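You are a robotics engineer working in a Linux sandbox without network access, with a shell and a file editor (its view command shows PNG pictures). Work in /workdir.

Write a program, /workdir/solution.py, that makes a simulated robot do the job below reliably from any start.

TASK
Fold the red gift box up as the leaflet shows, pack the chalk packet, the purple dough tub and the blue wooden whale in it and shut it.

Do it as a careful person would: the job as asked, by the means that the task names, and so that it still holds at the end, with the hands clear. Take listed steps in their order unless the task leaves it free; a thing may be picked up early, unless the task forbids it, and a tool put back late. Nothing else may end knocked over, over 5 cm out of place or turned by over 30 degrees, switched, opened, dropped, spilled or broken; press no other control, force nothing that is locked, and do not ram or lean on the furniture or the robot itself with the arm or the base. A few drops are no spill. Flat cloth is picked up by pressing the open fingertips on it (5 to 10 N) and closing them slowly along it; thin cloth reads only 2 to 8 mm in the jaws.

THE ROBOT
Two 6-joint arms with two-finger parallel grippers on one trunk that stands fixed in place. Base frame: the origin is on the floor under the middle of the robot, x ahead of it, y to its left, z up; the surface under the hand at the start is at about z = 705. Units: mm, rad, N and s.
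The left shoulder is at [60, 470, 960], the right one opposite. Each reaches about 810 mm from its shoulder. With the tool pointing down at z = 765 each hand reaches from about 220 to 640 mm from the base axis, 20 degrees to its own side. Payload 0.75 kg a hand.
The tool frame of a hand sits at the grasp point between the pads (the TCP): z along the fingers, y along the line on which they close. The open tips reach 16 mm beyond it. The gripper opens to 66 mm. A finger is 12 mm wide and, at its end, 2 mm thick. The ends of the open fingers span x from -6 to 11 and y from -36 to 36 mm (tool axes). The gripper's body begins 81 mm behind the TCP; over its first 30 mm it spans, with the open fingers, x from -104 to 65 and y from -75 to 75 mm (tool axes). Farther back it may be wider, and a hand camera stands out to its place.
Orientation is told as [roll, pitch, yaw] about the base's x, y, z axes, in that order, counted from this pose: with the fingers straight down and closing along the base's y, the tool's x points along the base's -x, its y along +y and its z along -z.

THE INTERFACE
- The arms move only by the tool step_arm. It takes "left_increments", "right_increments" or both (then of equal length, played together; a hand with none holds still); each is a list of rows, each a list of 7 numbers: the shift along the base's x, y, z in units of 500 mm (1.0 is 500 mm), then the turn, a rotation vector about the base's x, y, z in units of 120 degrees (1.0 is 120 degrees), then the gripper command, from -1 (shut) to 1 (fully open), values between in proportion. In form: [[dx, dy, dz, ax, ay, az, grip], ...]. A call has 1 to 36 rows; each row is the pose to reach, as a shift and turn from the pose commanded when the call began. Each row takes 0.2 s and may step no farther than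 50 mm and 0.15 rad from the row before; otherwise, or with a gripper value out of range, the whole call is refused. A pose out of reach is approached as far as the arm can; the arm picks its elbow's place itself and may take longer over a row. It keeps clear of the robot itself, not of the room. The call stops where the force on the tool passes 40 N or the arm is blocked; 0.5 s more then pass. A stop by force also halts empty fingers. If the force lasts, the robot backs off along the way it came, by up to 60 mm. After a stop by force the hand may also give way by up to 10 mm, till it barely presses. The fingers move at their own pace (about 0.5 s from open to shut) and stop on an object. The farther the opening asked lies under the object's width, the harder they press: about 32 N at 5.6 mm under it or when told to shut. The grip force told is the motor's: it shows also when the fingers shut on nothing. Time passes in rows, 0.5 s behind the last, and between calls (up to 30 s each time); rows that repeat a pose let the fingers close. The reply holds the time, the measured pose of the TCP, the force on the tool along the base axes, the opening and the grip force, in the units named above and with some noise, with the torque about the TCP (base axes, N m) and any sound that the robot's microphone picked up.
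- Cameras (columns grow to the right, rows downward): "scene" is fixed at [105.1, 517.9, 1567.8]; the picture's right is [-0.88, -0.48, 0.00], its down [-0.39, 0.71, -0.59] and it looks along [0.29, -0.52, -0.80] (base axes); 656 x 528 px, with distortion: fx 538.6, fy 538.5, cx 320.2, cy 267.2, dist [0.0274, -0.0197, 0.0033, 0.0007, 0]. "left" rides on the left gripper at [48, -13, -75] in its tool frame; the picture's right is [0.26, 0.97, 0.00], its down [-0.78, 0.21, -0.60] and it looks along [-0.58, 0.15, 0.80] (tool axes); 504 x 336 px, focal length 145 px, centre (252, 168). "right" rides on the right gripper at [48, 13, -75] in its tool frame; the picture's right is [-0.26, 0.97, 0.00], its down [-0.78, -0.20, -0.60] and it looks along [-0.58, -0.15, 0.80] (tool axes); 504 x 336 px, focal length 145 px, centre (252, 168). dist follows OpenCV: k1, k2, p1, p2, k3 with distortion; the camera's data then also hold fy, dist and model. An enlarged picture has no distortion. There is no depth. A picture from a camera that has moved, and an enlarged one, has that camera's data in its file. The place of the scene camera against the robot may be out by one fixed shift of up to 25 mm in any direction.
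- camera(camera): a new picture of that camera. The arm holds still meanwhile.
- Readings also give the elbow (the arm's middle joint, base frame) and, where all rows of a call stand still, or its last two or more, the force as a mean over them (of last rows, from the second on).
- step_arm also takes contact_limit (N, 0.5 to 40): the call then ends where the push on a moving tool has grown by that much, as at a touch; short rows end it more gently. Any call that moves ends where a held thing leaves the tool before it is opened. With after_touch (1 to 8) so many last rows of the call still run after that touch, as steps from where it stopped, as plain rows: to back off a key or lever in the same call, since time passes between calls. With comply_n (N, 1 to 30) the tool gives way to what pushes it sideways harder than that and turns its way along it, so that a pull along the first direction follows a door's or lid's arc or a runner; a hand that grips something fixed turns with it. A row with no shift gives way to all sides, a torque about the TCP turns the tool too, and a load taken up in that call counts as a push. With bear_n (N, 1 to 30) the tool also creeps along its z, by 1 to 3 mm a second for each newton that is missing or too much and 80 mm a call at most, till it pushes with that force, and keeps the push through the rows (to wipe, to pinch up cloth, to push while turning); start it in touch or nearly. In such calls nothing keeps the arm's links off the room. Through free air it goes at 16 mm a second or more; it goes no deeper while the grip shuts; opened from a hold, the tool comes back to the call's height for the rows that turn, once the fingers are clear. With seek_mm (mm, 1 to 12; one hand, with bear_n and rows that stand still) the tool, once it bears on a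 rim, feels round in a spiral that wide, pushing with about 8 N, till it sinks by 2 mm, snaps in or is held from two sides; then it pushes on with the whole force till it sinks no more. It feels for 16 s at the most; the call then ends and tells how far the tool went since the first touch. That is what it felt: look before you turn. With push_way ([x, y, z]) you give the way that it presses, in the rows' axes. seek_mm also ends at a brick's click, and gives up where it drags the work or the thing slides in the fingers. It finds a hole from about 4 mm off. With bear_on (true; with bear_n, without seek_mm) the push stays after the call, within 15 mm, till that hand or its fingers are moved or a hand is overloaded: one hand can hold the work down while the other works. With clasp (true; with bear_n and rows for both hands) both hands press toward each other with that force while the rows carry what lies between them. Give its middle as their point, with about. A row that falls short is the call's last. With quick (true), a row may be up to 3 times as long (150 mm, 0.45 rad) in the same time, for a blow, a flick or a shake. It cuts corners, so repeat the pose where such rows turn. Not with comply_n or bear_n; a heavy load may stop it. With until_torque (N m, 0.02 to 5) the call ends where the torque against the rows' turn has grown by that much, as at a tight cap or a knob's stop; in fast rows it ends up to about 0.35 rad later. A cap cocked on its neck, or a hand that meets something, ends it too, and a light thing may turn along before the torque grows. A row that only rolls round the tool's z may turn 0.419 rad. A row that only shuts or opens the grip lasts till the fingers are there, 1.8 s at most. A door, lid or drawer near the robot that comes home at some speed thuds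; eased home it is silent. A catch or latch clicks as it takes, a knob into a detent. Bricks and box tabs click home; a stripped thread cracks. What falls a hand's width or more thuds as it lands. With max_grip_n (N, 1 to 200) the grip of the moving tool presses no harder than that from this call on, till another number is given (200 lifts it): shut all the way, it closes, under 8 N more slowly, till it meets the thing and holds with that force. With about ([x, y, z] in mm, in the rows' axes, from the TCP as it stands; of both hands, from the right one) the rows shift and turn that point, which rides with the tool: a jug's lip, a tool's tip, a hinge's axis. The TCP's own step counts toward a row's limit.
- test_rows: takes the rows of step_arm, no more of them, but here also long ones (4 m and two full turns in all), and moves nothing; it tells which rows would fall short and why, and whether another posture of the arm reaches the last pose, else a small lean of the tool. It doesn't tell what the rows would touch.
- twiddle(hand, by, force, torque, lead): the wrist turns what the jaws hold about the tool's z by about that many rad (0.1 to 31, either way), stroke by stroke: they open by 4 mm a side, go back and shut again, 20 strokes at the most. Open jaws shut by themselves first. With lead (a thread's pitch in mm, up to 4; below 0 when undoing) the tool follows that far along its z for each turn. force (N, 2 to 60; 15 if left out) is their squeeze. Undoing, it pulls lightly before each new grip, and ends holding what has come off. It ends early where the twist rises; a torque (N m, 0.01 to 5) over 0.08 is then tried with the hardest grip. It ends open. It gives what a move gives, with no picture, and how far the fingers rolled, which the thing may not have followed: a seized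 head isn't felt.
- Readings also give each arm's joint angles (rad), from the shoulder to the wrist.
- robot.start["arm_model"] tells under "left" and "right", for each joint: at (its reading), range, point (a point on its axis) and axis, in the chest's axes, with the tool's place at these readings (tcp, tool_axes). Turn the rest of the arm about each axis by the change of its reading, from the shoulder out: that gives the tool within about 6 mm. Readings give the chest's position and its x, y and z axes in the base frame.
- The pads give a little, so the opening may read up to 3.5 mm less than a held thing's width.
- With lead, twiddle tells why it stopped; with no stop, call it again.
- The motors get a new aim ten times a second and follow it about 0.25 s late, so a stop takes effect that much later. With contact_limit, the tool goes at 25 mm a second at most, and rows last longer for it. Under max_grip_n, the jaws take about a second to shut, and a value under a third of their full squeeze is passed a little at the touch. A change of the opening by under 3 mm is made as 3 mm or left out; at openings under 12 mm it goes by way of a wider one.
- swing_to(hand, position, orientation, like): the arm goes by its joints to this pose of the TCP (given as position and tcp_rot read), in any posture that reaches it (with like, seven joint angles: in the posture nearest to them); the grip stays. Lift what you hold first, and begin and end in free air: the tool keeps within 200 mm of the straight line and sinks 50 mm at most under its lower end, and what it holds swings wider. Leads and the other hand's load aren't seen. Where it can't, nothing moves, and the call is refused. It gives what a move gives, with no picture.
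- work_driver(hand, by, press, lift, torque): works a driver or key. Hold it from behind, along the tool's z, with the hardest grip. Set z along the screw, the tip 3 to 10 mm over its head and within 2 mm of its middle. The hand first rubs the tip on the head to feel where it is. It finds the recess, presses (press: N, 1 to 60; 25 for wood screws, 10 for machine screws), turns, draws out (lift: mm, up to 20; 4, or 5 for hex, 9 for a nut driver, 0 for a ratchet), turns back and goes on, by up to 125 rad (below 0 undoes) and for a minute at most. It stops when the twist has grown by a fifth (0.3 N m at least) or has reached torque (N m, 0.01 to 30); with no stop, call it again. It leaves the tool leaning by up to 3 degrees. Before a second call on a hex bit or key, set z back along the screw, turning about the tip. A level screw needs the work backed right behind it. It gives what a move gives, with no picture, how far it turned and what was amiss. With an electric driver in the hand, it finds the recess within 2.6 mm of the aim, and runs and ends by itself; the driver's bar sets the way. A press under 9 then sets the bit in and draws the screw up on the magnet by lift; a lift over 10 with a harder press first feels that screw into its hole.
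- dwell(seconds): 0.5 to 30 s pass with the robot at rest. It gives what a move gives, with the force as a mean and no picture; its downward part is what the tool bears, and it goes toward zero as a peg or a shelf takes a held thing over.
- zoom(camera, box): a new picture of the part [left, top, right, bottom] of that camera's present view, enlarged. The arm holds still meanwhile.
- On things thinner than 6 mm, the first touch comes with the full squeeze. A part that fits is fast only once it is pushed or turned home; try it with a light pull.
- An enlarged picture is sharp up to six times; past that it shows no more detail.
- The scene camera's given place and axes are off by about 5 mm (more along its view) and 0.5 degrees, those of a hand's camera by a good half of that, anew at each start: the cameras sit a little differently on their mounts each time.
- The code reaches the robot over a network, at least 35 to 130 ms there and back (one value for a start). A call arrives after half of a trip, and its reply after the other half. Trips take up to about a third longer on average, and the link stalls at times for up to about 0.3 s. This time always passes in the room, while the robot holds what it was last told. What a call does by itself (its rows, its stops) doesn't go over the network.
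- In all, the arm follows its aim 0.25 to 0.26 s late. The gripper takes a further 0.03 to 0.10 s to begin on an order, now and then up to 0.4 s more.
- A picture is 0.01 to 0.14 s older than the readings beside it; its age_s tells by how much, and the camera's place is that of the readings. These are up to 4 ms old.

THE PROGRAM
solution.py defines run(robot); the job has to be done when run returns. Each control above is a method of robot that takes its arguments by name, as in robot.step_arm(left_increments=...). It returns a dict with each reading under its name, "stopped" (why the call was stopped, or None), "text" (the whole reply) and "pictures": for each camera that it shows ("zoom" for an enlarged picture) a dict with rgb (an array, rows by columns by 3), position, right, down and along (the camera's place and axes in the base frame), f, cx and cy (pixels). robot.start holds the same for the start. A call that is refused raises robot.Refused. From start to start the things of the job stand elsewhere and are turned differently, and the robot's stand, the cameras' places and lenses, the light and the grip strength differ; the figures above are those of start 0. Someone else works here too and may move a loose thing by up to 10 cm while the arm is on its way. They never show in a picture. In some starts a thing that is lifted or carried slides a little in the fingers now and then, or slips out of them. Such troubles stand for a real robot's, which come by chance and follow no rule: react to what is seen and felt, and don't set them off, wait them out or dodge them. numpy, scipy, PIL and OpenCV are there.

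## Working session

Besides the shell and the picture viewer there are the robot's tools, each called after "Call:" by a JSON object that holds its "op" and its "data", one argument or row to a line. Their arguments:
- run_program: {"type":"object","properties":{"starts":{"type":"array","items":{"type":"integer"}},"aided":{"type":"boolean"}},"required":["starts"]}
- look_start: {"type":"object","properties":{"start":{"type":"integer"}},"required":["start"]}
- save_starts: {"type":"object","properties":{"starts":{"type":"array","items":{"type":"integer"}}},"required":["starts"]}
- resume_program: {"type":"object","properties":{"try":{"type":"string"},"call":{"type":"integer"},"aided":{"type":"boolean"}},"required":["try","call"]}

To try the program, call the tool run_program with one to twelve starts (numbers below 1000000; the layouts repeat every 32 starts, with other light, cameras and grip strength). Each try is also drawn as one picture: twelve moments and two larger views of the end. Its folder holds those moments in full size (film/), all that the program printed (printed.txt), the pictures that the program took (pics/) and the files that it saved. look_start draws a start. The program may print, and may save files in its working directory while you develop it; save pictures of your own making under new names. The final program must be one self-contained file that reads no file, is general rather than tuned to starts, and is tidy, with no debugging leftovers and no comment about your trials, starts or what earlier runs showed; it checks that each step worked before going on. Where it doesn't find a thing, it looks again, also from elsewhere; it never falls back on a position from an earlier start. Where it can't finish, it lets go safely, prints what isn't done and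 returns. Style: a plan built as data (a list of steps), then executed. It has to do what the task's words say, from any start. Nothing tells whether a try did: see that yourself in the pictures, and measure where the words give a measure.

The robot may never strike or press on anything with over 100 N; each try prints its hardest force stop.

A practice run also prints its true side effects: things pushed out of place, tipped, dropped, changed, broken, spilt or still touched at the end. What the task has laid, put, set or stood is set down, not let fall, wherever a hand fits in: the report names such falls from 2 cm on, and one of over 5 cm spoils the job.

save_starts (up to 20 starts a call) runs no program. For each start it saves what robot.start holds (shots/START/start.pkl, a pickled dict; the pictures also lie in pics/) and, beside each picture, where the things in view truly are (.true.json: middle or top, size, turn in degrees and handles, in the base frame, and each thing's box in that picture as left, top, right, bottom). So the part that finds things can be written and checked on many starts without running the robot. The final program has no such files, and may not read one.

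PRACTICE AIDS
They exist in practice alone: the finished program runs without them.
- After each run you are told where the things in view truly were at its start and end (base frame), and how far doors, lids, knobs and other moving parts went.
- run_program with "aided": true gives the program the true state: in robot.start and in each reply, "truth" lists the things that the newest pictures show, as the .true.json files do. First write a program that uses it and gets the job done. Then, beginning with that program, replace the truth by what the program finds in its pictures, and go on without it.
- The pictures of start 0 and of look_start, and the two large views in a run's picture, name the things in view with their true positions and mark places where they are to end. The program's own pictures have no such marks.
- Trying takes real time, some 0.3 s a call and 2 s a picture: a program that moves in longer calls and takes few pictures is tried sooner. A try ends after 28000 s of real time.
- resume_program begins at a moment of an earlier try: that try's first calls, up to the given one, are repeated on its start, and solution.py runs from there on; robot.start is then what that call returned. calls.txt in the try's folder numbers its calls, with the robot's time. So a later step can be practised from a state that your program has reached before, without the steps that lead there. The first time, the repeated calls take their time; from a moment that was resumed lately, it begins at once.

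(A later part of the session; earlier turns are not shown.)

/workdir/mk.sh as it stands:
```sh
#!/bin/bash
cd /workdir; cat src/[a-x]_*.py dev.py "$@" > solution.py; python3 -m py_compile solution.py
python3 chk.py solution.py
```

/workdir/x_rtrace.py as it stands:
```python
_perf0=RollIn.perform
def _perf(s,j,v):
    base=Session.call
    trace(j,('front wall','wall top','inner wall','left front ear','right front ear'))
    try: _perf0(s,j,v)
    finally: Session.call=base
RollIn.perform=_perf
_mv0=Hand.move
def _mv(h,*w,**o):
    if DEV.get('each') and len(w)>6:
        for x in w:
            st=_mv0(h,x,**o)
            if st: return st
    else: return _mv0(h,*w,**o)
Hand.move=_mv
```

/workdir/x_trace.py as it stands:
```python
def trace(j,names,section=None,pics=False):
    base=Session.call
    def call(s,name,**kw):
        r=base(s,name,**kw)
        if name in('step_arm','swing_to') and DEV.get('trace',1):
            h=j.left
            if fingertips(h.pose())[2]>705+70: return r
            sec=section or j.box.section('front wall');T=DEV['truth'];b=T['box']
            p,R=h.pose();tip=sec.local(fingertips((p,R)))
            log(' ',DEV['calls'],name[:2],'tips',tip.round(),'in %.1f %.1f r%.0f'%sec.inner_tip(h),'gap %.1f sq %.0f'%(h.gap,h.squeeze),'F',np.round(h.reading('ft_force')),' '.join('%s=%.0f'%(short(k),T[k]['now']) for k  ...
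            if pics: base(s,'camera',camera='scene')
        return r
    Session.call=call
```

```bash
cd /workdir; ./mk.sh x_trace.py x_rtrace.py full.py; cat src/a_base.py src/b_arm.py
```

```text
import math
import re
from functools import partial
from itertools import product, takewhile

import numpy as np
import cv2
from scipy.ndimage import binary_opening, distance_transform_edt, grey_erosion, map_coordinates, maximum_filter1d
from scipy.optimize import least_squares
from scipy.spatial.transform import Rotation

X, Y, Z = np.eye(3)
DOWN = np.diag([-1.0, 1.0, -1.0])   # tool axes with the fingers straight down
TIP = 16.0                          # fingertips beyond the TCP
OPEN = 66.0                         # widest jaw
TABLE = 705.0                       # height of the table top


class Failed(Exception):
    """A step could not be done."""


# ---------------------------------------------------------------- geometry

def unit(v):
    v = np.asarray(v, float)
    return v / np.linalg.norm(v)


def rot(axis, angle):
    x, y, z = axis
    k = np.array([[0, -z, y], [z, 0, -x], [-y, x, 0]])
    return np.eye(3) + math.sin(angle) * k + (1 - math.cos(angle)) * k @ k


def turn(axis, degrees):
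    return rot(axis, math.radians(degrees))


def exp_rot(v):
    angle = np.linalg.norm(v)
    return np.eye(3) if angle < 1e-12 else rot(np.asarray(v) / angle, angle)


def log_rot(r):
    return Rotation.from_matrix(r).as_rotvec()


def sind(a):
    return np.sin(np.radians(a))


def cosd(a):
    return np.cos(np.radians(a))


def heading(v):
    return math.degrees(math.atan2(v[1], v[0]))


def toward(degrees):
    return np.array([cosd(degrees), sind(degrees), 0.0])


def wrap(degrees):
    return (degrees + 180) % 360 - 180


def tool(yaw, lean_to=0.0, lean=0.0):
    """Tool axes: turned by yaw, with the wrist leaning toward the heading lean_to."""
    return turn((-sind(lean_to), cosd(lean_to), 0), lean) @ turn(Z, yaw) @ DOWN


def leaned(pose, pivot, change):
    """The pose turned about a point."""
    return (pivot + change @ (pose[0] - pivot), change @ pose[1], *pose[2:])


def shifted(pose, by):
    return (pose[0] + by, *pose[1:])


def raised(pose, by):
    return shifted(pose, by * Z)


def jaws(pose, gap):
    return (*pose[:2], gap)


def fingertips(pose):
    return pose[0] + TIP * pose[1][:, 2]


def between_rows(rows, count):
    """The rows with evenly spaced ones between them."""
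    return np.vstack([np.linspace(a, b, count, endpoint=False) for a, b in zip(rows, rows[1:])] + [rows[-1:]])


def project(cam, points):
    d = np.asarray(points, float) - cam['position']
    depth = np.maximum(d @ cam['along'], 1.0)
    x, y = d @ cam['right'] / depth, d @ cam['down'] / depth
    if 'dist' in cam:
        k1, k2, p1, p2, k3 = cam['dist']
        r2 = np.minimum(x * x + y * y, 2)
        g = 1 + k1 * r2 + k2 * r2 ** 2 + k3 * r2 ** 3
        x, y = (x * g + 2 * p1 * x * y + p2 * (r2 + 2 * x * x),
                y * g + p1 * (r2 + 2 * y * y) + 2 * p2 * x * y)
    return np.stack([cam['cx'] + cam['f'] * x, cam['cy'] + cam.get('fy', cam['f']) * y], -1)


# ---------------------------------------------------------------- the arms

class Arm:
    """Kinematics and friction of one arm. Its angles are: swivel, shoulder, elbow, roll, pitch, roll."""

    # Lag of each joint behind its aim (rad): constant, per load, per side, per side and load.
    FRICTION = np.array([[0, 0, 4, 0], [0, 0, 8, 5], [0, 0, 6, 5], [0, 0, 3, 0], [0, 0, 4, 0], [0, 0, 5, 0]]) / 1000
    FRICTION_SPREAD = np.array([2, 12, 3, 4]) / 1000
    STIFFNESS = np.array([350, 350, 400, 140, 140, 100])     # N m per rad

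    def __init__(self, start, name):
        model = start['arm_model'][name]
        shoulder, elbow, wrist = (np.array(model['point'][j]) for j in (1, 3, 5))
        self.shoulder = shoulder + np.round(start['chest position'], -1)
        self.upper, self.fore = np.linalg.norm(elbow - shoulder), np.linalg.norm(wrist - elbow)
        self.hand = np.linalg.norm(model['tcp'] - wrist)
        self.crank = model['at'][3] - math.acos(unit(elbow - shoulder) @ unit(wrist - elbow))
        self.sense = np.sign(model['axis'][0][2])
        self.limits = np.delete(model['range'], 2, 0) + np.array([0, 1, -1, 0, 0, 0])[:, None] * self.crank
        self.offsets = np.zeros(6)      # true joint angles less the read ones
        self.mount = np.zeros(6)        # shift and turn of the hand camera on its mount
        self.side = np.zeros(6)         # the way each joint last slid, -1 to 1
        self.friction = self.FRICTION.copy()
        self.lags = []
        self.extra = np.zeros((2, 6))   # lag beyond that, as seen hereabouts, for either way of sliding

    def chain(self, q):
        """TCP, tool axes, and a point and the axis of every joint."""
        r, p, points, axes = np.eye(3), self.shoulder, [], []
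        for axis, angle, length in zip((Z, Y, Y, Z, Y, Z), q, (0, self.upper, self.fore, 0, self.hand, 0)):
            points.append(p)
            axes.append(r @ axis)
            r = r @ rot(axis, angle)
            p = p + length * r[:, 2]
        return p, r, np.array(points), np.array(axes)

    def forward(self, q):
        return self.chain(q)[:2]

    def inverse(self, p, r, near=None):
        d = p - self.hand * r[:, 2] - self.shoulder
        bend = math.acos(np.clip((d @ d - self.upper ** 2 - self.fore ** 2) / (2 * self.upper * self.fore), -1, 1))
        tilt = math.atan2(math.hypot(d[0], d[1]), d[2]) - math.atan2(self.fore * math.sin(bend),
                                                                     self.upper + self.fore * math.cos(bend))
        swivel = math.atan2(d[1], d[0])
        m = (rot(Z, swivel) @ rot(Y, tilt + bend)).T @ r
        q = np.array([swivel, tilt, bend, math.atan2(m[1, 2], m[0, 2]), math.acos(np.clip(m[2, 2], -1, 1)),
                      math.atan2(m[2, 1], -m[2, 0])])
        if near is not None:
            q += 2 * np.pi * np.round((near - q) / (2 * np.pi))
        return q

    def margins(self, p, r):
        """How far (rad) paths, which run along the last axis, keep from the joint limits and from singular postures."""
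        d = p - self.hand * r[..., 2] - self.shoulder
        out = np.hypot(d[..., 0], d[..., 1])
        stretch = (np.sum(d * d, -1) - self.upper ** 2 - self.fore ** 2) / (2 * self.upper * self.fore)
        bend = np.arccos(np.clip(stretch, -1, 1))
        tilt = np.arctan2(out, d[..., 2]) - np.arctan2(self.fore * np.sin(bend), self.upper + self.fore * np.cos(bend))
        swivel = np.arctan2(d[..., 1], d[..., 0])
        angles = np.stack([swivel, tilt + bend], -1)
        m = Rotation.from_euler('ZY', angles.reshape(-1, 2)).inv().as_matrix().reshape(r.shape) @ r
        q = np.stack([swivel, tilt, bend, np.unwrap(np.arctan2(m[..., 1, 2], m[..., 0, 2])),
                      np.arccos(np.clip(m[..., 2, 2], -1, 1)), np.unwrap(np.arctan2(m[..., 2, 1], -m[..., 2, 0]))], -1)
        q -= self.offsets
        return np.min([(q - self.limits[:, 0]).min(-1), (self.limits[:, 1] - q).min(-1), 2 * (q[..., 4] - 0.1),
                       q[..., 2] - 0.2 - np.maximum(stretch - 1, 0), (out - 130) / 300], 0).min(-1)

    def margin(self, poses):
        return float(self.margins(np.array([pose[0] for pose in poses]), np.array([pose[1] for pose in poses])))

    def pulled_in(self, pose):
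        """The pose, moved level toward the shoulder if the arm would have to stretch for it."""
        d = pose[0] - self.hand * pose[1][:, 2] - self.shoulder
        excess = math.hypot(d[0], d[1]) - math.sqrt(max(0, (self.upper + self.fore - 12) ** 2 - d[2] ** 2))
        return shifted(pose, -max(0, excess) * toward(heading(d)))

    def robot_angles(self, q):
        s = self.sense
        return [float(v) for v in (s * q[0], q[1] - self.crank, 0, q[2] + self.crank, s * q[3], q[4], s * q[5])]

    def friction_terms(self, q, side):
        p, r, points, axes = self.chain(q)
        masses = [((points[1] + points[2]) / 2, 1), ((points[2] + points[4]) / 2, 3),
                  (p - 120 * r[:, 2] - 10 * r[:, 0], 5)]
        load = 0.0012 * sum(np.sum(axes * np.cross(c - points, -Z), 1) * (np.arange(6) <= last) for c, last in masses)
        return np.stack([np.ones(6), load, side, side * np.abs(load)], 1)

    def lag(self, q, side):
        return (np.sum(self.friction_terms(q, side) * self.friction, 1)
                + self.extra[0] * (1 - side) / 2 + self.extra[1] * (1 + side) / 2)

    def give(self, q, force):
        """How far the joints give when the fingertips exert this force."""
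        p, r, points, axes = self.chain(q)
        return np.cross(axes, p + TIP * r[:, 2] - points) @ force / 1000 / self.STIFFNESS

    def learn(self, q, side, lag, slid):
        """Refit the friction to the lags seen after free moves, the latest counting most."""
        self.lags = self.lags[-59:] + [(self.friction_terms(q, side), lag, slid)]
        terms, lags, used = (np.array(v) for v in zip(*self.lags))
        weights = used * 0.93 ** np.arange(len(lags))[::-1, None] / 0.003 ** 2
        for j in range(6):
            f, w = terms[:, j], weights[:, j]
            self.friction[j] = self.FRICTION[j] + np.linalg.solve(
                f.T @ (f * w[:, None]) + np.diag(self.FRICTION_SPREAD ** -2),
                f.T @ (w * (lags[:, j] - f @ self.FRICTION[j])))

    def camera(self, picture, offsets=None, mount=None, angles=None):
        """The picture with its camera where it truly was, or where it is at other joint angles."""
        offsets = self.offsets if offsets is None else offsets
        mount = self.mount if mount is None else mount
        p, r = self.forward(picture['angles'])
        true_p, true_r = self.forward((picture['angles'] if angles is None else angles) + offsets)
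        m = true_r @ exp_rot(mount[3:]) @ r.T
        return dict(picture, position=true_p + true_r @ (r.T @ (picture['position'] - p) + mount[:3]),
                    **{k: m @ picture[k] for k in ('right', 'down', 'along')})


class Hand:
    """Moves one hand through poses (TCP, tool axes, jaw gap) given as they truly are."""

    def __init__(self, session, name):
        self.session, self.name = session, name
        self.arm = Arm(session.last, name)
        self.aim = self.read()          # the pose that the robot has been told
        self.exact = False              # whether that is known rather than reckoned
        self.most_push = 27.0           # the hardest that it is asked to press (N)
        self.goal = (*self.read(), self.gap)
        self.lens = dict(session.last['pictures'][name], angles=self.angles())

    def reading(self, key):
        return self.session.last[f'{self.name}_{key}']

    @property
    def gap(self):
        return self.reading('finger_gap')

    @property
    def squeeze(self):
        return self.reading('gripper_force')

    def read(self):
        return np.array(self.reading('position')), Rotation.from_euler('xyz', self.reading('tcp_rot')).as_matrix() @ DOWN

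    def angles(self):
        near = np.delete(self.reading('joint angles'), 2) * [self.arm.sense, 1, 1, self.arm.sense, 1, self.arm.sense]
        return self.arm.inverse(*self.read(), near)

    def pose(self):
        return self.arm.forward(self.angles() + self.arm.offsets)

    def picture(self, of=None):
        """A picture from this hand, enlarged round some points if they are given."""
        self.session.call('dwell', seconds=0.5)
        if of is None:
            shot = self.session.call('camera', camera=self.name)['pictures'][self.name]
        else:
            size = np.array(self.lens['rgb'].shape[1::-1])
            pixels = np.clip(project(self.arm.camera(self.lens, angles=self.angles()), of), 0, size)
            half = size * np.clip((np.ptp(pixels, axis=0) / size).max(), 1 / 6, 0.98) / 2
            middle = np.clip((pixels.min(0) + pixels.max(0)) / 2, half, size - half)
            frame = np.r_[middle - half, middle + half].round().astype(int).tolist()
            shot = self.session.call('zoom', camera=self.name, box=frame)['pictures']['zoom']
        return dict(shot, angles=self.angles(), gap=self.gap, red=redness(shot['rgb']),
                    hidden=behind_fingers(shot, self.read(), self.gap))

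    def view(self, of=None):
        return self.arm.camera(self.picture(of))

    def swing(self, pose):
        """Go by the joints through free air. This also makes the aim known exactly."""
        q = self.arm.inverse(*pose[:2]) - self.arm.offsets
        before = self.angles()
        self.aim, self.exact, self.arm.extra = self.arm.forward(q), True, np.zeros((2, 6))
        stopped = self.session.call('swing_to', hand=self.name, position=self.aim[0].tolist(), like=self.arm.robot_angles(q),
                                    orientation=Rotation.from_matrix(self.aim[1] @ DOWN).as_euler('xyz').tolist())['stopped']
        if stopped:
            self.halt(before, self.goal[2], stopped)
            raise Failed('the arm met something on its way')
        self.arm.side = np.clip(self.arm.side + (self.angles() - before) / 0.001, -1, 1)
        self.goal = (*self.pose(), self.goal[2])

    def path(self, waypoints, step=30.0, swivel=0.09):
        """Poses along straight lines through the waypoints; None keeps that part of the pose."""
        (p, r, g), poses = self.goal, []
        for waypoint in waypoints:
            p2, r2, g2 = (old if new is None else new for old, new in zip((p, r, g), (*waypoint, None, None)))
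            v = log_rot(r2 @ r.T)
            n = max(1, math.ceil(np.linalg.norm(p2 - p) / step), math.ceil(np.linalg.norm(v) / swivel))
            poses += [(p + (p2 - p) * t, exp_rot(v * t) @ r, g + (g2 - g) * t) for t in np.arange(1, n + 1) / n]
            p, r, g = np.asarray(p2, float), r2, g2
        return poses

    def rows(self, poses, pushes, trimming=False):
        """For each pose, joint aims that lead it by the joints' lag and give, in steps that the robot takes."""
        arm, rows = self.arm, []
        q, side, told = self.angles() + arm.offsets, arm.side, arm.inverse(*self.aim, self.angles())
        if not trimming and np.linalg.norm(self.pose()[0] - self.goal[0]) < 2.5:
            q = arm.inverse(*self.goal[:2], q)      # so small a miss isn't worth reversing a joint
        for index, (pose, push) in enumerate(zip(poses, pushes)):
            new = arm.inverse(*pose[:2], q)
            side = np.clip(side + (new - q) / 0.001, -1, 1)
            aim = new - arm.offsets + arm.lag(new, side) + arm.give(new, -push * Z)
            (p, r), (p2, r2) = arm.forward(told), arm.forward(aim)
            n = math.ceil(max(1, np.linalg.norm(p2 - p) / 45, np.linalg.norm(log_rot(r2 @ r.T)) / 0.135,
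                              np.abs(aim - told).max() / 0.2))
            rows += [dict(index=index, goal=pose, angles=told + (aim - told) * k / n, side=side) for k in range(1, n + 1)]
            q, told = new, aim
        return rows

    def increment(self, row):
        (p0, r0), (p, r) = self.aim, self.arm.forward(row['angles'])
        return [*((p - p0) / 500).tolist(), *(log_rot(r @ r0.T) / math.radians(120)).tolist(),
                float(np.clip(2 * row['goal'][2] / OPEN - 1, -1, 1))]

    def arrive(self, row):
        self.aim, self.goal, self.arm.side = self.arm.forward(row['angles']), row['goal'], row['side']

    def halt(self, before, gap, why):
        """Take note of where a stop has left the hand."""
        self.arm.side = np.clip(self.arm.side + (self.angles() - before) / 0.001, -1, 1)
        self.goal, self.exact = (*self.pose(), gap), False
        self.aim = self.arm.forward(self.angles() + self.arm.lag(self.angles(), self.arm.side) * ('measured one' not in why))

    def reckon(self, push=0.0):
        """Reckon the aim afresh from where the hand rests, pressing down with push (N)."""
        q, arm = self.angles(), self.arm
        self.goal, self.exact = (*self.pose(), self.goal[2]), False
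        self.aim = arm.forward(q + arm.lag(q, arm.side) + arm.give(q, -push * Z))

    def play(self, poses, push=0.0, free=False, carrying=False, **options):
        """Run through the poses, pressing down with push (N). Returns why the robot stopped early, or None."""
        pushes = np.broadcast_to(push, len(poses))
        rows = self.rows(poses, pushes, free)
        while rows:
            increments = list(takewhile(lambda v: np.linalg.norm(v[3:6]) < 1, map(self.increment, rows[:36])))
            last, before = rows[len(increments) - 1], self.angles()
            stopped = self.session.call('step_arm', **{f'{self.name}_increments': increments}, **options)['stopped']
            if stopped:
                at = re.search(r'row (\d+)', stopped)
                last = rows[min(int(at[1]), len(increments)) - 1] if at else last
                self.halt(before, last['goal'][2], stopped)
                if carrying or 'left the tool' not in stopped:
                    return stopped
                rest = last['index'] + 1        # card that slides out of the jaws is no reason to stop
                return self.play(poses[rest:], pushes[rest:], **options)
            self.arrive(last)
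            rows = rows[len(increments):]
            self.exact &= 'bear_n' not in options
            if free:
                q, side = self.angles(), last['side']
                if self.exact:
                    self.arm.learn(q, side, last['angles'] - q, (q - before) * side > 0.006)
                self.arm.extra += (last['angles'] - q - self.arm.lag(q, side)) * [side < -0.9, side > 0.9]
        return None

    def move(self, *waypoints, step=30.0, swivel=0.09, **options):
        return self.play(self.path(waypoints, step, swivel), **options)

    def fly(self, *waypoints, within=None):
        """Move through free air, easing in; with a tolerance, trim what error is left."""
        poses = [self.goal] + self.path(waypoints)
        (p, r, _), (p2, r2, g) = poses[-2:]
        v = log_rot(r2 @ r.T)
        stopped = self.play(poses[1:-1] + [(p + (p2 - p) * t, exp_rot(v * t) @ r, g) for t in (0.6, 0.85, 1)], free=True)
        for _ in range(4):
            if stopped or within is None or np.linalg.norm(self.pose()[0] - p2) < within:
                break
            stopped = self.play([self.goal] * 2, free=True)
        return stopped

    def touch(self, depth, force=5):
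        """Sink slowly by up to depth. True if the hand met something."""
        return self.move((self.goal[0] - depth * Z,), step=0.7, contact_limit=force) is not None


def play_together(tracks, **options):
    """Run both hands through their poses, which lie close together, in step. Returns why they stopped early, or None."""
    session = next(iter(tracks)).session
    rows = {hand: hand.rows(poses, np.zeros(len(poses))) for hand, poses in tracks.items()}
    count = max(map(len, rows.values()))
    for first in range(0, count, 36):
        part = {hand: (own + own[-1:] * count)[first:min(count, first + 36)] for hand, own in rows.items()}
        before = {hand: hand.angles() for hand in tracks}
        stopped = session.call('step_arm', **{f'{hand.name}_increments': [hand.increment(row) for row in own]
                                              for hand, own in part.items()}, **options)['stopped']
        for hand, own in part.items():
            hand.halt(before[hand], own[-1]['goal'][2], stopped) if stopped else hand.arrive(own[-1])
        if stopped:
            return stopped
    return None


class Session:
    """The robot with its latest readings."""

    def __init__(self, robot):
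        self.robot, self.last, self.clicks = robot, robot.start, 0

    def call(self, name, **arguments):
        try:
            reply = getattr(self.robot, name)(**arguments)
        except self.robot.Refused as why:
            raise Failed(f'the robot refused a move ({why})') from why
        if 'left_position' in reply:
            self.last = reply
        self.clicks += sum(line.count('click') for line in reply['text'].splitlines() if line.startswith('heard'))
        return reply
```

Call:
{"op": "run_program", "data": {
  "starts": [5,60,100,18,34,8,20,13],
  "aided": true
}}

```text
start 5: the program ran to its end; ended at 1485 s after 642 calls; force stops 1, the hardest at 42 N; side effects: none; picture: runs/130_start5/film.png
truly, at the start (base frame, mm): red gift box middle [451.0, 171.0, 706.0], turned -174.0 degrees; chalk packet middle [473.0, -256.0, 720.0], turned -86.0 degrees; red gift box inside top [451.0, 169.0, 708.0], turned -174.0 degrees; purple dough tub middle [387.0, -264.0, 725.0], turned -91.0 degrees; blue wooden whale middle [304.0, -248.0, 720.0], turned -99.0 degrees; tray of presents middle [387.0, -254.0, 712.0], turned -91.0 degrees; red gift box lid flap middle [481.0, -120.0, 706.0], turned to 0.0 degrees (shut 90.0, open 0.0); red gift box right lid wing middle [366.0, -42.0, 706.0], turned to 0.0 degrees (shut 90.0, open 0.0); red gift box lid middle [472.0, -28.0, 706.0], turned to 0.0 degrees (shut 90.0, open 0.0); blue stacking ring middle [585.0, -120.0, 714.0], turned -90.0 degrees; red gift box right back ear middle [345.0, 57.0, 706.0], turned to 0.0 degrees (shut 90.0, open 0.0); blue cylinder block middle [608.0, -243.0, 724.0], turned -73.0 degrees; red gift box right side middle [335.0, 159.0,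 706.0], turned to 0.0 degrees (shut 90.0, open 0.0); red cube block middle [630.0, -190.0, 721.0], turned -90.0 degrees; red gift box back wall middle [462.0, 69.0, 706.0], turned to -0.0 degrees (shut 90.0, open 0.0); red gift box left lid wing middle [578.0, -20.0, 706.0], turned to 0.0 degrees (shut 90.0, open 0.0)
truly, at the end (base frame, mm): red gift box middle [439.0, 470.0, 707.0], turned 180.0 degrees; chalk packet middle [473.0, -264.0, 720.0], turned -84.0 degrees; red gift box inside top [439.0, 468.0, 708.0], turned 180.0 degrees; purple dough tub middle [387.0, -275.0, 725.0], turned -89.0 degrees; blue wooden whale middle [304.0, -261.0, 720.0], turned -97.0 degrees; red gift box wall top middle [440.0, 543.0, 758.0], turned to 88.8 degrees (shut 90.0, open 0.0); red gift box right side middle [347.0, 470.0, 732.0], turned to 89.1 degrees (shut 90.0, open 0.0); red gift box inner wall middle [440.0, 539.0, 733.0], turned to 90.4 degrees (shut 90.0, open 0.0); red gift box front wall middle [440.0, 546.0, 732.0], turned to 89.4 degrees (shut 90.0, open 0.0); red gift box right back ear middle [375.0, 390.0, 732.0], turned to 76.7 degrees (shut 90.0, open 0.0); red gift box left side middle [531.0, 469.0, 732.0], turned to 89.1 degrees (shut 90.0, open 0.0); red gift box left back ear middle [504.0, 386.0, 732.0], turned to 69.9 degrees (shut 90.0, open 0.0); glockenspiel mallet middle [512.0, -520.0, 713.0], turned -90.0 degrees; red gift box back wall middle [439.0, 367.0, 707.0], turned to -0.0 degrees (shut 90.0, open 0.0); red gift box right lid wing middle [332.0, 268.0, 707.0], turned to 0.5 degrees (shut 90.0, open 0.0); tray of presents middle [387.0, -267.0, 712.0], turned -89.0 degrees
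truly, parts that move: red gift box lid flap turns from 90 (shut) to 0 (open) degrees: 0 at the start, 0 to 0.3 on the way, 0.3 at the end; red gift box right lid wing turns from 90 (shut) to 0 (open) degrees: 0 at the start, 0 to 0.6 on the way, 0.5 at the end; red gift box lid turns from 90 (shut) to 0 (open) degrees: 0 at the start, -0.4 to 0.5 on the way, 0 at the end; red gift box right back ear turns from 90 (shut) to 0 (open) degrees: 0 at the start, -20 to 142.9 on the way, 76.7 at the end; red gift box right side turns from 90 (shut) to 0 (open) degrees: 0 at the start, 0 to 143.3 on the way, 89.1 at the end; red gift box back wall turns from 90 (shut) to 0 (open) degrees: -0 at the start, -1.4 to 0.7 on the way, -0 at the end; red gift box left lid wing turns from 90 (shut) to 0 (open) degrees: 0 at the start, -0.5 to 0.6 on the way, 0.4 at the end; red gift box right front ear turns from 90 (shut) to 0 (open) degrees: -0 at the start, -20 to 141.6 on the way, 89.6 at the end

start 60: the program ran to its end; ended at 1870 s after 804 calls; force stops 0; side effects: none; picture: runs/130_start60/film.png
truly, at the start (base frame, mm): red gift box middle [316.0, 407.0, 706.0], turned -150.0 degrees; chalk packet middle [425.0, -68.0, 720.0], turned -87.0 degrees; red gift box inside top [316.0, 406.0, 708.0], turned -150.0 degrees; purple dough tub middle [338.0, -74.0, 725.0], turned -92.0 degrees; blue wooden whale middle [256.0, -56.0, 720.0], turned -100.0 degrees; red gift box back wall middle [366.0, 318.0, 706.0], turned to -0.0 degrees (shut 90.0, open 0.0); red gift box lid middle [414.0, 234.0, 706.0], turned to 0.0 degrees (shut 90.0, open 0.0); red gift box right back ear middle [264.0, 261.0, 706.0], turned to 0.0 degrees (shut 90.0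, open 0.0); red gift box left back ear middle [468.0, 377.0, 706.0], turned to 0.0 degrees (shut 90.0, open 0.0); red gift box right side middle [214.0, 349.0, 706.0], turned to 0.0 degrees (shut 90.0, open 0.0); red gift box right lid wing middle [324.0, 179.0, 706.0], turned to 0.0 degrees (shut 90.0, open 0.0); red gift box left side middle [417.0, 465.0, 706.0], turned to 0.0 degrees (shut 90.0, open 0.0); red gift box left lid wing middle [508.0, 284.0, 706.0], turned to 0.0 degrees (shut 90.0, open 0.0); tray of presents middle [339.0, -64.0, 712.0], turned -92.0 degrees; red gift box front wall middle [265.0, 496.0, 706.0], turned to -0.0 degrees (shut 90.0, open 0.0); red gift box lid flap middle [460.0, 154.0, 706.0], turned to 0.0 degrees (shut 90.0, open 0.0)
truly, at the end (base frame, mm): red gift box middle [443.0, 396.0, 706.0], turned 167.0 degrees; chalk packet middle [425.0, -68.0, 720.0], turned -87.0 degrees; red gift box inside top [443.0, 395.0, 708.0], turned 167.0 degrees; purple dough tub middle [338.0, -74.0, 725.0], turned -92.0 degrees; blue wooden whale middle [256.0, -56.0, 720.0], turned -100.0 degrees; red gift box wall top middle [460.0, 468.0, 757.0], turned to 90.8 degrees (shut 90.0, open 0.0); red gift box right front ear middle [399.0, 482.0, 732.0], turned to 89.6 degrees (shut 90.0, open 0.0); red gift box right side middle [354.0, 417.0, 732.0], turned to 89.3 degrees (shut 90.0, open 0.0); red gift box front wall middle [461.0, 471.0, 732.0], turned to 89.4 degrees (shut 90.0, open 0.0); red gift box inner wall middle [459.0, 464.0, 732.0], turned to 88.4 degrees (shut 90.0, open 0.0); sponge middle [485.0, -535.0, 721.0]; red gift box right back ear middle [360.0, 329.0, 732.0], turned to 68.2 degrees (shut 90.0, open 0.0);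 red gift box left front ear middle [521.0, 454.0, 732.0], turned to 89.6 degrees (shut 90.0, open 0.0); dial middle [485.0, -710.0, 753.0], turned to 0.0 degrees (shut 0.0, open 355.0); glockenspiel mallet middle [462.0, -320.0, 713.0], turned -90.0 degrees; red gift box left side middle [533.0, 375.0, 732.0], turned to 89.3 degrees (shut 90.0, open 0.0)
truly, parts that move: red gift box back wall turns from 90 (shut) to 0 (open) degrees: -0 at the start, -1.2 to 1.4 on the way, -0 at the end; red gift box lid turns from 90 (shut) to 0 (open) degrees: 0 at the start, -0.5 to 0.2 on the way, -0 at the end; red gift box right back ear turns from 90 (shut) to 0 (open) degrees: 0 at the start, -12.2 to 126.3 on the way, 68.2 at the end; red gift box left back ear turns from 90 (shut) to 0 (open) degrees: 0 at the start, -13.8 to 133.6 on the way, 71.6 at the end; red gift box right side turns from 90 (shut) to 0 (open) degrees: 0 at the start, 0 to 141.9 on the way, 89.3 at the end; red gift box right lid wing turns from 90 (shut) to 0 (open) degrees: 0 at the start, 0 to 0.7 on the way, 0.7 at the end; red gift box left side turns from 90 (shut) to 0 (open) degrees: 0 at the start, 0 to 141.3 on the way, 89.3 at the end; red gift box left lid wing turns from 90 (shut) to 0 (open) degrees: 0 at the start, -0.2 to 0.6 on the way, 0.5 at the end

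start 100: the program ran to its end; ended at 1845 s after 769 calls; force stops 1, the hardest at 40 N; side effects: none; picture: runs/130_start100/film.png
truly, at the start (base frame, mm): red gift box middle [451.0, 311.0, 706.0], turned -17.0 degrees; chalk packet middle [596.0, -128.0, 720.0], turned -86.0 degrees; red gift box inside top [451.0, 313.0, 708.0], turned -17.0 degrees; purple dough tub middle [510.0, -137.0, 725.0], turned -91.0 degrees; blue wooden whale middle [427.0, -120.0, 720.0], turned -99.0 degrees; tray of presents middle [510.0, -127.0, 712.0], turned -91.0 degrees; red gift box wall top middle [412.0, 186.0, 706.0], turned to -0.0 degrees (shut 90.0, open 0.0); red gift box inner wall middle [404.0, 159.0, 706.0], turned to -0.0 degrees (shut 90.0, open 0.0); red gift box front wall middle [421.0, 214.0, 706.0], turned to -0.0 degrees (shut 90.0, open 0.0); red gift box left front ear middle [309.0, 248.0, 706.0], turned to -0.0 degrees (shut 90.0, open 0.0); red gift box left side middle [339.0, 346.0, 706.0], turned to -0.0 degrees (shut 90.0, open 0.0); red gift box right front ear middle [532.0, 179.0, 706.0], turned to -0.0 degrees (shut 90.0, open 0.0); red gift box right side middle [563.0, 277.0, 706.0], turned to 0.0 degrees (shut 90.0, open 0.0); red gift box back wall middle [481.0, 409.0, 706.0], turned to -0.0 degrees (shut 90.0, open 0.0); red gift box left back ear middle [370.0, 443.0, 706.0], turned to 0.0 degrees (shut 90.0, open 0.0); middle birch drawer middle [481.0, -178.0, 591.0], slid to 0.0 (shut 0.0, open 304.0)
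truly, at the end (base frame, mm): red gift box middle [580.0, 585.0, 706.0], turned 153.0 degrees; chalk packet middle [596.0, -128.0, 720.0], turned -86.0 degrees; red gift box inside top [580.0, 584.0, 708.0], turned 153.0 degrees; purple dough tub middle [510.0, -137.0, 725.0], turned -91.0 degrees; blue wooden whale middle [427.0, -120.0, 720.0], turned -99.0 degrees; red gift box right lid wing middle [411.0, 446.0, 726.0], turned to 93.3 degrees (shut 90.0, open 0.0); red gift box right back ear middle [485.0, 542.0, 732.0], turned to 70.5 degrees (shut 90.0, open 0.0); red gift box right side middle [499.0, 628.0, 732.0], turned to 89.2 degrees (shut 90.0, open 0.0); red gift box lid middle [488.0, 409.0, 706.0], turned to 0.0 degrees (shut 90.0, open 0.0); red gift box back wall middle [533.0, 495.0, 706.0], turned to -0.0 degrees (shut 90.0, open 0.0); red gift box lid flap middle [446.0, 327.0, 707.0], turned to 0.4 degrees (shut 90.0, open 0.0); red gift box left back ear middle [600.0, 485.0, 732.0], turned to 76.6 degrees (shut 90.0, open 0.0); red gift box right front ear middle [559.0, 679.0, 732.0], turned to 89.6 degrees (shut 90.0, open 0.0); red gift box wall top middle [614.0, 651.0, 758.0], turned to 90.0 degrees (shut 90.0, open 0.0); red gift box inner wall middle [613.0, 647.0, 732.0], turned to 89.2 degrees (shut 90.0, open 0.0); red gift box front wall middle [616.0, 654.0, 732.0], turned to 89.4 degrees (shut 90.0, open 0.0)
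truly, parts that move: red gift box wall top turns from 90 (shut) to 0 (open) degrees: -0 at the start, -0.3 to 92.2 on the way, 90 at the end; red gift box inner wall turns from 90 (shut) to 0 (open) degrees: -0 at the start, -0 to 111.3 on the way, 89.2 at the end; red gift box front wall turns from 90 (shut) to 0 (open) degrees: -0 at the start, -0.2 to 99.7 on the way, 89.4 at the end; red gift box left front ear turns from 90 (shut) to 0 (open) degrees: -0 at the start, -8.9 to 142.9 on the way, 89.6 at the end; red gift box left side turns from 90 (shut) to 0 (open) degrees: -0 at the start, -0 to 140.4 on the way, 89.2 at the end; red gift box right front ear turns from 90 (shut) to 0 (open) degrees: -0 at the start, -4.3 to 141.5 on the way, 89.6 at the end; red gift box right side turns from 90 (shut) to 0 (open) degrees: 0 at the start, 0 to 136.6 on the way, 89.2 at the end; red gift box back wall turns from 90 (shut) to 0 (open) degrees: -0 at the start, -1.2 to 0.3 on the way, -0 at the end

start 18: the program ran to its end; ended at 1721 s after 744 calls; force stops 1, the hardest at 40 N; side effects: none; picture: runs/130_start18/film.png
truly, at the start (base frame, mm): red gift box middle [308.0, 161.0, 706.0], turned -148.0 degrees; chalk packet middle [402.0, -308.0, 720.0], turned -103.0 degrees; red gift box inside top [309.0, 159.0, 708.0], turned -148.0 degrees; purple dough tub middle [317.0, -291.0, 725.0], turned -108.0 degrees; blue wooden whale middle [242.0, -250.0, 720.0], turned -116.0 degrees; red gift box back wall middle [361.0, 74.0, 706.0], turned to -0.0 degrees (shut 90.0, open 0.0); tray of presents middle [320.0, -281.0, 712.0], turned -108.0 degrees; red gift box right back ear middle [261.0, 13.0, 706.0], turned to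 0.0 degrees (shut 90.0, open 0.0); red gift box lid middle [412.0, -9.0, 706.0], turned to 0.0 degrees (shut 90.0, open 0.0); red gift box left back ear middle [461.0, 136.0, 706.0], turned to 0.0 degrees (shut 90.0, open 0.0); red gift box right side middle [208.0, 100.0, 706.0], turned to 0.0 degrees (shut 90.0, open 0.0); red gift box right lid wing middle [323.0, -67.0, 706.0], turned to 0.0 degrees (shut 90.0, open 0.0); red gift box left side middle [408.0, 222.0, 706.0], turned to 0.0 degrees (shut 90.0, open 0.0); red gift box left lid wing middle [505.0, 44.0, 706.0], turned to 0.0 degrees (shut 90.0, open 0.0); red gift box front wall middle [254.0, 248.0, 706.0], turned to -0.0 degrees (shut 90.0, open 0.0); red gift box lid flap middle [461.0, -88.0, 706.0], turned to 0.0 degrees (shut 90.0, open 0.0)
truly, at the end (base frame, mm): red gift box middle [378.0, 313.0, 707.0], turned 176.0 degrees; chalk packet middle [402.0, -308.0, 720.0], turned -103.0 degrees; red gift box inside top [378.0, 312.0, 708.0], turned 176.0 degrees; purple dough tub middle [317.0, -291.0, 725.0], turned -108.0 degrees; blue wooden whale middle [242.0, -250.0, 720.0], turned -116.0 degrees; red gift box wall top middle [384.0, 387.0, 758.0], turned to 89.9 degrees (shut 90.0, open 0.0); red gift box right front ear middle [321.0, 391.0, 732.0], turned to 89.6 degrees (shut 90.0, open 0.0); red gift box front wall middle [384.0, 390.0, 732.0], turned to 89.4 degrees (shut 90.0, open 0.0); red gift box inner wall middle [383.0, 383.0, 732.0], turned to 89.3 degrees (shut 90.0, open 0.0); glockenspiel mallet middle [462.0, -520.0, 713.0], turned -90.0 degrees; red gift box left front ear middle [446.0, 382.0, 732.0], turned to 89.6 degrees (shut 90.0, open 0.0); red gift box right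 side middle [287.0, 320.0, 732.0], turned to 89.2 degrees (shut 90.0, open 0.0); toy glockenspiel middle [550.0, -520.0, 718.0], turned -90.0 degrees; red gift box left side middle [470.0, 307.0, 732.0], turned to 89.2 degrees (shut 90.0, open 0.0); tray of presents middle [320.0, -281.0, 712.0], turned -108.0 degrees; red gift box right back ear middle [309.0, 238.0, 732.0], turned to 76.7 degrees (shut 90.0, open 0.0)
truly, parts that move: red gift box back wall turns from 90 (shut) to 0 (open) degrees: -0 at the start, -1.2 to 2.8 on the way, -0 at the end; red gift box right back ear turns from 90 (shut) to 0 (open) degrees: 0 at the start, -6.7 to 143.1 on the way, 76.7 at the end; red gift box lid turns from 90 (shut) to 0 (open) degrees: 0 at the start, -0.6 to 0.2 on the way, 0 at the end; red gift box left back ear turns from 90 (shut) to 0 (open) degrees: 0 at the start, -20 to 134.1 on the way, 71.8 at the end; red gift box right side turns from 90 (shut) to 0 (open) degrees: 0 at the start, 0 to 139.3 on the way, 89.2 at the end; red gift box right lid wing turns from 90 (shut) to 0 (open) degrees: 0 at the start, 0 to 0.6 on the way, 0.4 at the end; red gift box left side turns from 90 (shut) to 0 (open) degrees: 0 at the start, 0 to 143.3 on the way, 89.2 at the end; red gift box left lid wing turns from 90 (shut) to 0 (open) degrees: 0 at the start, -0.3 to 0.5 on the way, 0.4 at the end

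start 34: the program ran to its end; ended at 1624 s after 769 calls; force stops 0; side effects: none; picture: runs/130_start34/film.png
truly, at the start (base frame, mm): red gift box middle [489.0, 360.0, 706.0], turned 161.0 degrees; chalk packet middle [572.0, -105.0, 720.0], turned -92.0 degrees; red gift box inside top [488.0, 358.0, 708.0], turned 161.0 degrees; purple dough tub middle [486.0, -104.0, 725.0], turned -97.0 degrees; blue wooden whale middle [405.0, -79.0, 720.0], turned -105.0 degrees; dial middle [635.0, -760.0, 753.0], turned to 0.0 degrees (shut 0.0, open 355.0); kitchen timer middle [635.0, -760.0, 722.0], turned -100.0 degrees; sponge middle [635.0, -585.0, 721.0]; table lamp switch middle [761.0, -720.0, 797.0], slid to -0.0 (shut 0.0, open 2.0); red gift box right back ear middle [345.0, 301.0, 706.0], turned to 0.0 degrees (shut 90.0, open 0.0); right birch drawer middle [481.0, -599.0, 591.0], slid to 0.0 (shut 0.0, open 304.0); red gift box back wall middle [456.0, 263.0, 706.0], turned to -0.0 degrees (shut 90.0, open 0.0); red gift box right lid wing middle [323.0, 202.0, 706.0], turned to 0.0 degrees (shut 90.0, open 0.0); red gift box right side middle [378.0, 398.0, 706.0], turned to 0.0 degrees (shut 90.0, open 0.0); red gift box lid middle [425.0, 171.0, 706.0], turned to -0.0 degrees (shut 90.0, open 0.0); red gift box left back ear middle [567.0, 226.0, 706.0], turned to 0.0 degrees (shut 90.0, open 0.0)
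truly, at the end (base frame, mm): red gift box middle [422.0, 384.0, 707.0], turned 166.0 degrees; chalk packet middle [572.0, -105.0, 720.0], turned -92.0 degrees; red gift box inside top [421.0, 382.0, 708.0], turned 166.0 degrees; purple dough tub middle [486.0, -104.0, 725.0], turned -97.0 degrees; blue wooden whale middle [405.0, -79.0, 720.0], turned -105.0 degrees; red gift box inner wall middle [441.0, 461.0, 761.0], turned to 70.6 degrees (shut 90.0, open 0.0); red gift box wall top middle [447.0, 485.0, 752.0], turned to 41.4 degrees (shut 90.0, open 0.0); red gift box right front ear middle [378.0, 473.0, 734.0], turned to 84.8 degrees (shut 90.0, open 0.0); red gift box right side middle [331.0, 406.0, 732.0], turned to 85.9 degrees (shut 90.0, open 0.0); red gift box front wall middle [444.0, 472.0, 728.0], turned to 55.7 degrees (shut 90.0, open 0.0); red gift box left front ear middle [503.0, 442.0, 735.0], turned to 83.6 degrees (shut 90.0, open 0.0); red gift box right back ear middle [339.0, 323.0, 734.0], turned to 78.0 degrees (shut 90.0, open 0.0); red gift box left side middle [513.0, 361.0, 732.0], turned to 84.0 degrees (shut 90.0, open 0.0); red gift box left back ear middle [467.0, 288.0, 735.0], turned to 72.4 degrees (shut 90.0, open 0.0); red gift box back wall middle [397.0, 284.0, 707.0], turned to -0.0 degrees (shut 90.0, open 0.0); glockenspiel mallet middle [612.0, -370.0, 713.0], turned -90.0 degrees
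truly, parts that move: dial turns from 0 (shut) to 355 (open) degrees: 0 at the start, 0 to 0 on the way, 0 at the end; table lamp switch slides from 0 (shut) to 2 (open) mm: -0 at the start, -0 to -0 on the way, -0 at the end; red gift box right back ear turns from 90 (shut) to 0 (open) degrees: 0 at the start, -21.8 to 144.3 on the way, 78 at the end; right birch drawer slides from 0 (shut) to 304 (open) mm: 0 at the start, 0 to 0 on the way, 0 at the end; red gift box back wall turns from 90 (shut) to 0 (open) degrees: -0 at the start, -1.2 to 0.2 on the way, -0 at the end; red gift box right lid wing turns from 90 (shut) to 0 (open) degrees: 0 at the start, 0 to 0.8 on the way, 0.4 at the end; red gift box right side turns from 90 (shut) to 0 (open) degrees: 0 at the start, 0 to 144 on the way, 85.9 at the end; red gift box lid turns from 90 (shut) to 0 (open) degrees: -0 at the start, -0.8 to 2.8 on the way, 0 at the end

start 8: the program ran to its end; ended at 1569 s after 785 calls; force stops 0; side effects: none; picture: runs/130_start8/film.png
truly, at the start (base frame, mm): red gift box middle [410.0, 224.0, 706.0], turned -16.0 degrees; chalk packet middle [524.0, -102.0, 720.0], turned -86.0 degrees; red gift box inside top [411.0, 226.0, 708.0], turned -16.0 degrees; purple dough tub middle [438.0, -111.0, 725.0], turned -91.0 degrees; blue wooden whale middle [355.0, -95.0, 720.0], turned -99.0 degrees; red gift box back wall middle [438.0, 322.0, 706.0], turned to -0.0 degrees (shut 90.0, open 0.0); red gift box right side middle [523.0, 192.0, 706.0], turned to 0.0 degrees (shut 90.0, open 0.0); red gift box right back ear middle [551.0, 290.0, 706.0], turned to 0.0 degrees (shut 90.0, open 0.0); red gift box front wall middle [383.0, 125.0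, 706.0], turned to -0.0 degrees (shut 90.0, open 0.0); red gift box left side middle [298.0, 256.0, 706.0], turned to -0.0 degrees (shut 90.0, open 0.0); red gift box right front ear middle [495.0, 94.0, 706.0], turned to -0.0 degrees (shut 90.0, open 0.0); red gift box wall top middle [375.0, 98.0, 706.0], turned to -0.0 degrees (shut 90.0, open 0.0); red gift box left back ear middle [325.0, 353.0, 706.0], turned to 0.0 degrees (shut 90.0, open 0.0); tray of presents middle [438.0, -101.0, 712.0], turned -91.0 degrees; red gift box lid middle [464.0, 416.0, 706.0], turned to 0.0 degrees (shut 90.0, open 0.0); red gift box inner wall middle [367.0, 70.0, 706.0], turned to -0.0 degrees (shut 90.0, open 0.0)
truly, at the end (base frame, mm): red gift box middle [459.0, 346.0, 707.0], turned 151.0 degrees; chalk packet middle [524.0, -102.0, 720.0], turned -86.0 degrees; red gift box inside top [458.0, 345.0, 708.0], turned 151.0 degrees; purple dough tub middle [438.0, -111.0, 725.0], turned -91.0 degrees; blue wooden whale middle [355.0, -95.0, 720.0], turned -99.0 degrees; red gift box right front ear middle [439.0, 445.0, 735.0], turned to 83.2 degrees (shut 90.0, open 0.0); red gift box right side middle [376.0, 391.0, 732.0], turned to 84.2 degrees (shut 90.0, open 0.0); red gift box inner wall middle [499.0, 418.0, 761.0], turned to 70.3 degrees (shut 90.0, open 0.0); red gift box wall top middle [510.0, 440.0, 751.0], turned to 40.4 degrees (shut 90.0, open 0.0); red gift box front wall middle [503.0, 427.0, 727.0], turned to 53.2 degrees (shut 90.0, open 0.0); red gift box right back ear middle [361.0, 307.0, 735.0], turned to 73.7 degrees (shut 90.0, open 0.0); red gift box left front ear middle [554.0, 382.0, 735.0], turned to 82.2 degrees (shut 90.0, open 0.0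); glockenspiel mallet middle [562.0, -370.0, 713.0], turned -90.0 degrees; sponge middle [585.0, -585.0, 721.0]; red gift box back wall middle [409.0, 256.0, 707.0], turned to -0.0 degrees (shut 90.0, open 0.0); red gift box left side middle [542.0, 300.0, 732.0], turned to 82.9 degrees (shut 90.0, open 0.0)
truly, parts that move: red gift box back wall turns from 90 (shut) to 0 (open) degrees: -0 at the start, -1.2 to 0.3 on the way, -0 at the end; red gift box right side turns from 90 (shut) to 0 (open) degrees: 0 at the start, 0 to 141.9 on the way, 84.2 at the end; red gift box right back ear turns from 90 (shut) to 0 (open) degrees: 0 at the start, -12.1 to 139.2 on the way, 73.7 at the end; red gift box front wall turns from 90 (shut) to 0 (open) degrees: -0 at the start, -0.2 to 93.4 on the way, 53.2 at the end; red gift box left side turns from 90 (shut) to 0 (open) degrees: -0 at the start, -0 to 138.8 on the way, 82.9 at the end; red gift box right front ear turns from 90 (shut) to 0 (open) degrees: -0 at the start, -11.9 to 129.6 on the way, 83.2 at the end; red gift box wall top turns from 90 (shut) to 0 (open) degrees: -0 at the start, -0.2 to 77.8 on the way, 40.4 at the end; red gift box left back ear turns from 90 (shut) to 0 (open) degrees: 0 at the start, -6.4 to 142.4 on the way, 75.4 at the end

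start 20: the program ran to its end; ended at 1840 s after 756 calls; force stops 0; side effects: none; picture: runs/130_start20/film.png
truly, at the start (base frame, mm): red gift box middle [357.0, 278.0, 706.0], turned 28.0 degrees; chalk packet middle [476.0, -120.0, 720.0], turned -85.0 degrees; red gift box inside top [356.0, 279.0, 708.0], turned 28.0 degrees; purple dough tub middle [390.0, -130.0, 725.0], turned -90.0 degrees; blue wooden whale middle [307.0, -115.0, 720.0], turned -98.0 degrees; red gift box right side middle [461.0, 333.0, 706.0], turned to -0.0 degrees (shut 90.0, open 0.0); gift box leaflet middle [675.0, 370.0, 838.0], turned -89.0 degrees; red gift box right front ear middle [509.0, 242.0, 706.0], turned to -0.0 degrees (shut 90.0, open 0.0); tray of presents middle [390.0, -120.0, 712.0], turned -90.0 degrees; red gift box left front ear middle [302.0, 132.0, 706.0], turned to -0.0 degrees (shut 90.0, open 0.0); red gift box right back ear middle [413.0, 423.0, 706.0], turned to 0.0 degrees (shut 90.0, open 0.0); red gift box front wall middle [405.0, 187.0, 706.0], turned to -0.0 degrees (shut 90.0, open 0.0); red gift box wall top middle [419.0, 162.0, 706.0], turned to -0.0 degrees (shut 90.0, open 0.0); red gift box back wall middle [309.0, 368.0, 706.0], turned to -0.0 degrees (shut 90.0, open 0.0); red gift box inner wall middle [432.0, 137.0, 706.0], turned to 0.0 degrees (shut 90.0, open 0.0); red gift box right lid wing middle [356.0, 507.0, 706.0], turned to 0.0 degrees (shut 90.0, open 0.0)
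truly, at the end (base frame, mm): red gift box middle [412.0, 374.0, 707.0], turned 163.0 degrees; chalk packet middle [476.0, -120.0, 720.0], turned -85.0 degrees; red gift box inside top [412.0, 372.0, 708.0], turned 163.0 degrees; purple dough tub middle [390.0, -130.0, 725.0], turned -90.0 degrees; blue wooden whale middle [307.0, -115.0, 720.0], turned -98.0 degrees; red gift box wall top middle [433.0, 445.0, 758.0], turned to 88.9 degrees (shut 90.0, open 0.0); red gift box right side middle [324.0, 400.0, 732.0], turned to 89.1 degrees (shut 90.0, open 0.0); red gift box front wall middle [434.0, 448.0, 732.0], turned to 89.4 degrees (shut 90.0, open 0.0); red gift box inner wall middle [432.0, 441.0, 733.0], turned to 90.3 degrees (shut 90.0, open 0.0); red gift box right back ear middle [327.0, 314.0, 732.0], turned to 73.3 degrees (shut 90.0, open 0.0); sponge middle [535.0, -585.0, 721.0]; glockenspiel mallet middle [512.0, -370.0, 713.0], turned -90.0 degrees; red gift box left side middle [500.0, 348.0, 732.0], turned to 89.1 degrees (shut 90.0, open 0.0); red gift box left back ear middle [451.0, 279.0, 732.0], turned to 75.7 degrees (shut 90.0, open 0.0); red gift box back wall middle [383.0, 276.0, 707.0], turned to -0.0 degrees (shut 90.0, open 0.0); dial middle [535.0, -760.0, 753.0], turned to 0.0 degrees (shut 0.0, open 355.0)
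truly, parts that move: red gift box right side turns from 90 (shut) to 0 (open) degrees: -0 at the start, -0 to 141.1 on the way, 89.1 at the end; red gift box right front ear turns from 90 (shut) to 0 (open) degrees: -0 at the start, -13.6 to 129.2 on the way, 89.6 at the end; red gift box left front ear turns from 90 (shut) to 0 (open) degrees: -0 at the start, -6.5 to 142.9 on the way, 89.6 at the end; red gift box right back ear turns from 90 (shut) to 0 (open) degrees: 0 at the start, -13.6 to 137.9 on the way, 73.3 at the end; red gift box front wall turns from 90 (shut) to 0 (open) degrees: -0 at the start, -2.7 to 95.6 on the way, 89.4 at the end; red gift box wall top turns from 90 (shut) to 0 (open) degrees: -0 at the start, -0.2 to 89.8 on the way, 88.9 at the end; red gift box back wall turns from 90 (shut) to 0 (open) degrees: -0 at the start, -1.3 to 3.6 on the way, -0 at the end; red gift box inner wall turns from 90 (shut) to 0 (open) degrees: 0 at the start, 0 to 112 on the way, 90.3 at the end

start 13: the program ran to its end; ended at 1729 s after 862 calls; force stops 0; side effects: none; picture: runs/130_start13/film.png
truly, at the start (base frame, mm): red gift box middle [520.0, 326.0, 706.0], turned 168.0 degrees; chalk packet middle [618.0, -125.0, 720.0], turned -88.0 degrees; red gift box inside top [520.0, 324.0, 708.0], turned 168.0 degrees; purple dough tub middle [531.0, -131.0, 725.0], turned -93.0 degrees; blue wooden whale middle [449.0, -111.0, 720.0], turned -101.0 degrees; red gift box right back ear middle [385.0, 250.0, 706.0], turned to 0.0 degrees (shut 90.0, open 0.0); red gift box right lid wing middle [374.0, 150.0, 706.0], turned to 0.0 degrees (shut 90.0, open 0.0); red gift box right side middle [405.0, 350.0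, 706.0], turned to 0.0 degrees (shut 90.0, open 0.0); red gift box back wall middle [499.0, 226.0, 706.0], turned to -0.0 degrees (shut 90.0, open 0.0); red gift box lid middle [479.0, 131.0, 706.0], turned to -0.0 degrees (shut 90.0, open 0.0); red gift box lid flap middle [460.0, 41.0, 706.0], turned to 0.0 degrees (shut 90.0, open 0.0); tray of presents middle [532.0, -121.0, 712.0], turned -93.0 degrees; red gift box right front ear middle [426.0, 450.0, 706.0], turned to -0.0 degrees (shut 90.0, open 0.0); red gift box front wall middle [541.0, 426.0, 706.0], turned to -0.0 degrees (shut 90.0, open 0.0); red gift box left back ear middle [614.0, 203.0, 706.0], turned to 0.0 degrees (shut 90.0, open 0.0); red gift box left lid wing middle [583.0, 106.0, 706.0], turned to 0.0 degrees (shut 90.0, open 0.0)
truly, at the end (base frame, mm): red gift box middle [463.0, 353.0, 707.0], turned 166.0 degrees; chalk packet middle [618.0, -125.0, 720.0], turned -88.0 degrees; red gift box inside top [462.0, 351.0, 708.0], turned 166.0 degrees; purple dough tub middle [531.0, -131.0, 725.0], turned -93.0 degrees; blue wooden whale middle [449.0, -111.0, 720.0], turned -101.0 degrees; red gift box right front ear middle [419.0, 442.0, 734.0], turned to 84.6 degrees (shut 90.0, open 0.0); red gift box inner wall middle [483.0, 433.0, 762.0], turned to 71.4 degrees (shut 90.0, open 0.0); red gift box wall top middle [489.0, 456.0, 751.0], turned to 36.4 degrees (shut 90.0, open 0.0); red gift box right side middle [372.0, 375.0, 732.0], turned to 86.1 degrees (shut 90.0, open 0.0); red gift box front wall middle [485.0, 442.0, 727.0], turned to 53.6 degrees (shut 90.0, open 0.0); red gift box right back ear middle [380.0, 292.0, 734.0], turned to 79.5 degrees (shut 90.0, open 0.0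); red gift box left front ear middle [545.0, 411.0, 735.0], turned to 83.0 degrees (shut 90.0, open 0.0); red gift box left side middle [554.0, 330.0, 732.0], turned to 83.9 degrees (shut 90.0, open 0.0); red gift box back wall middle [438.0, 253.0, 707.0], turned to -0.0 degrees (shut 90.0, open 0.0); red gift box left back ear middle [508.0, 257.0, 735.0], turned to 71.9 degrees (shut 90.0, open 0.0)
truly, parts that move: red gift box right back ear turns from 90 (shut) to 0 (open) degrees: 0 at the start, -22.8 to 148.2 on the way, 79.5 at the end; red gift box right lid wing turns from 90 (shut) to 0 (open) degrees: 0 at the start, 0 to 0 on the way, -0 at the end; red gift box right side turns from 90 (shut) to 0 (open) degrees: 0 at the start, 0 to 144.3 on the way, 86.1 at the end; red gift box back wall turns from 90 (shut) to 0 (open) degrees: -0 at the start, -0.3 to 0.2 on the way, -0 at the end; red gift box lid turns from 90 (shut) to 0 (open) degrees: -0 at the start, -0.8 to 2.1 on the way, 0 at the end; red gift box lid flap turns from 90 (shut) to 0 (open) degrees: 0 at the start, 0 to 0.3 on the way, 0.3 at the end; red gift box right front ear turns from 90 (shut) to 0 (open) degrees: -0 at the start, -22.9 to 141 on the way, 84.6 at the end; red gift box front wall turns from 90 (shut) to 0 (open) degrees: -0 at the start, -1.3 to 93.8 on the way, 53.6 at the end
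```

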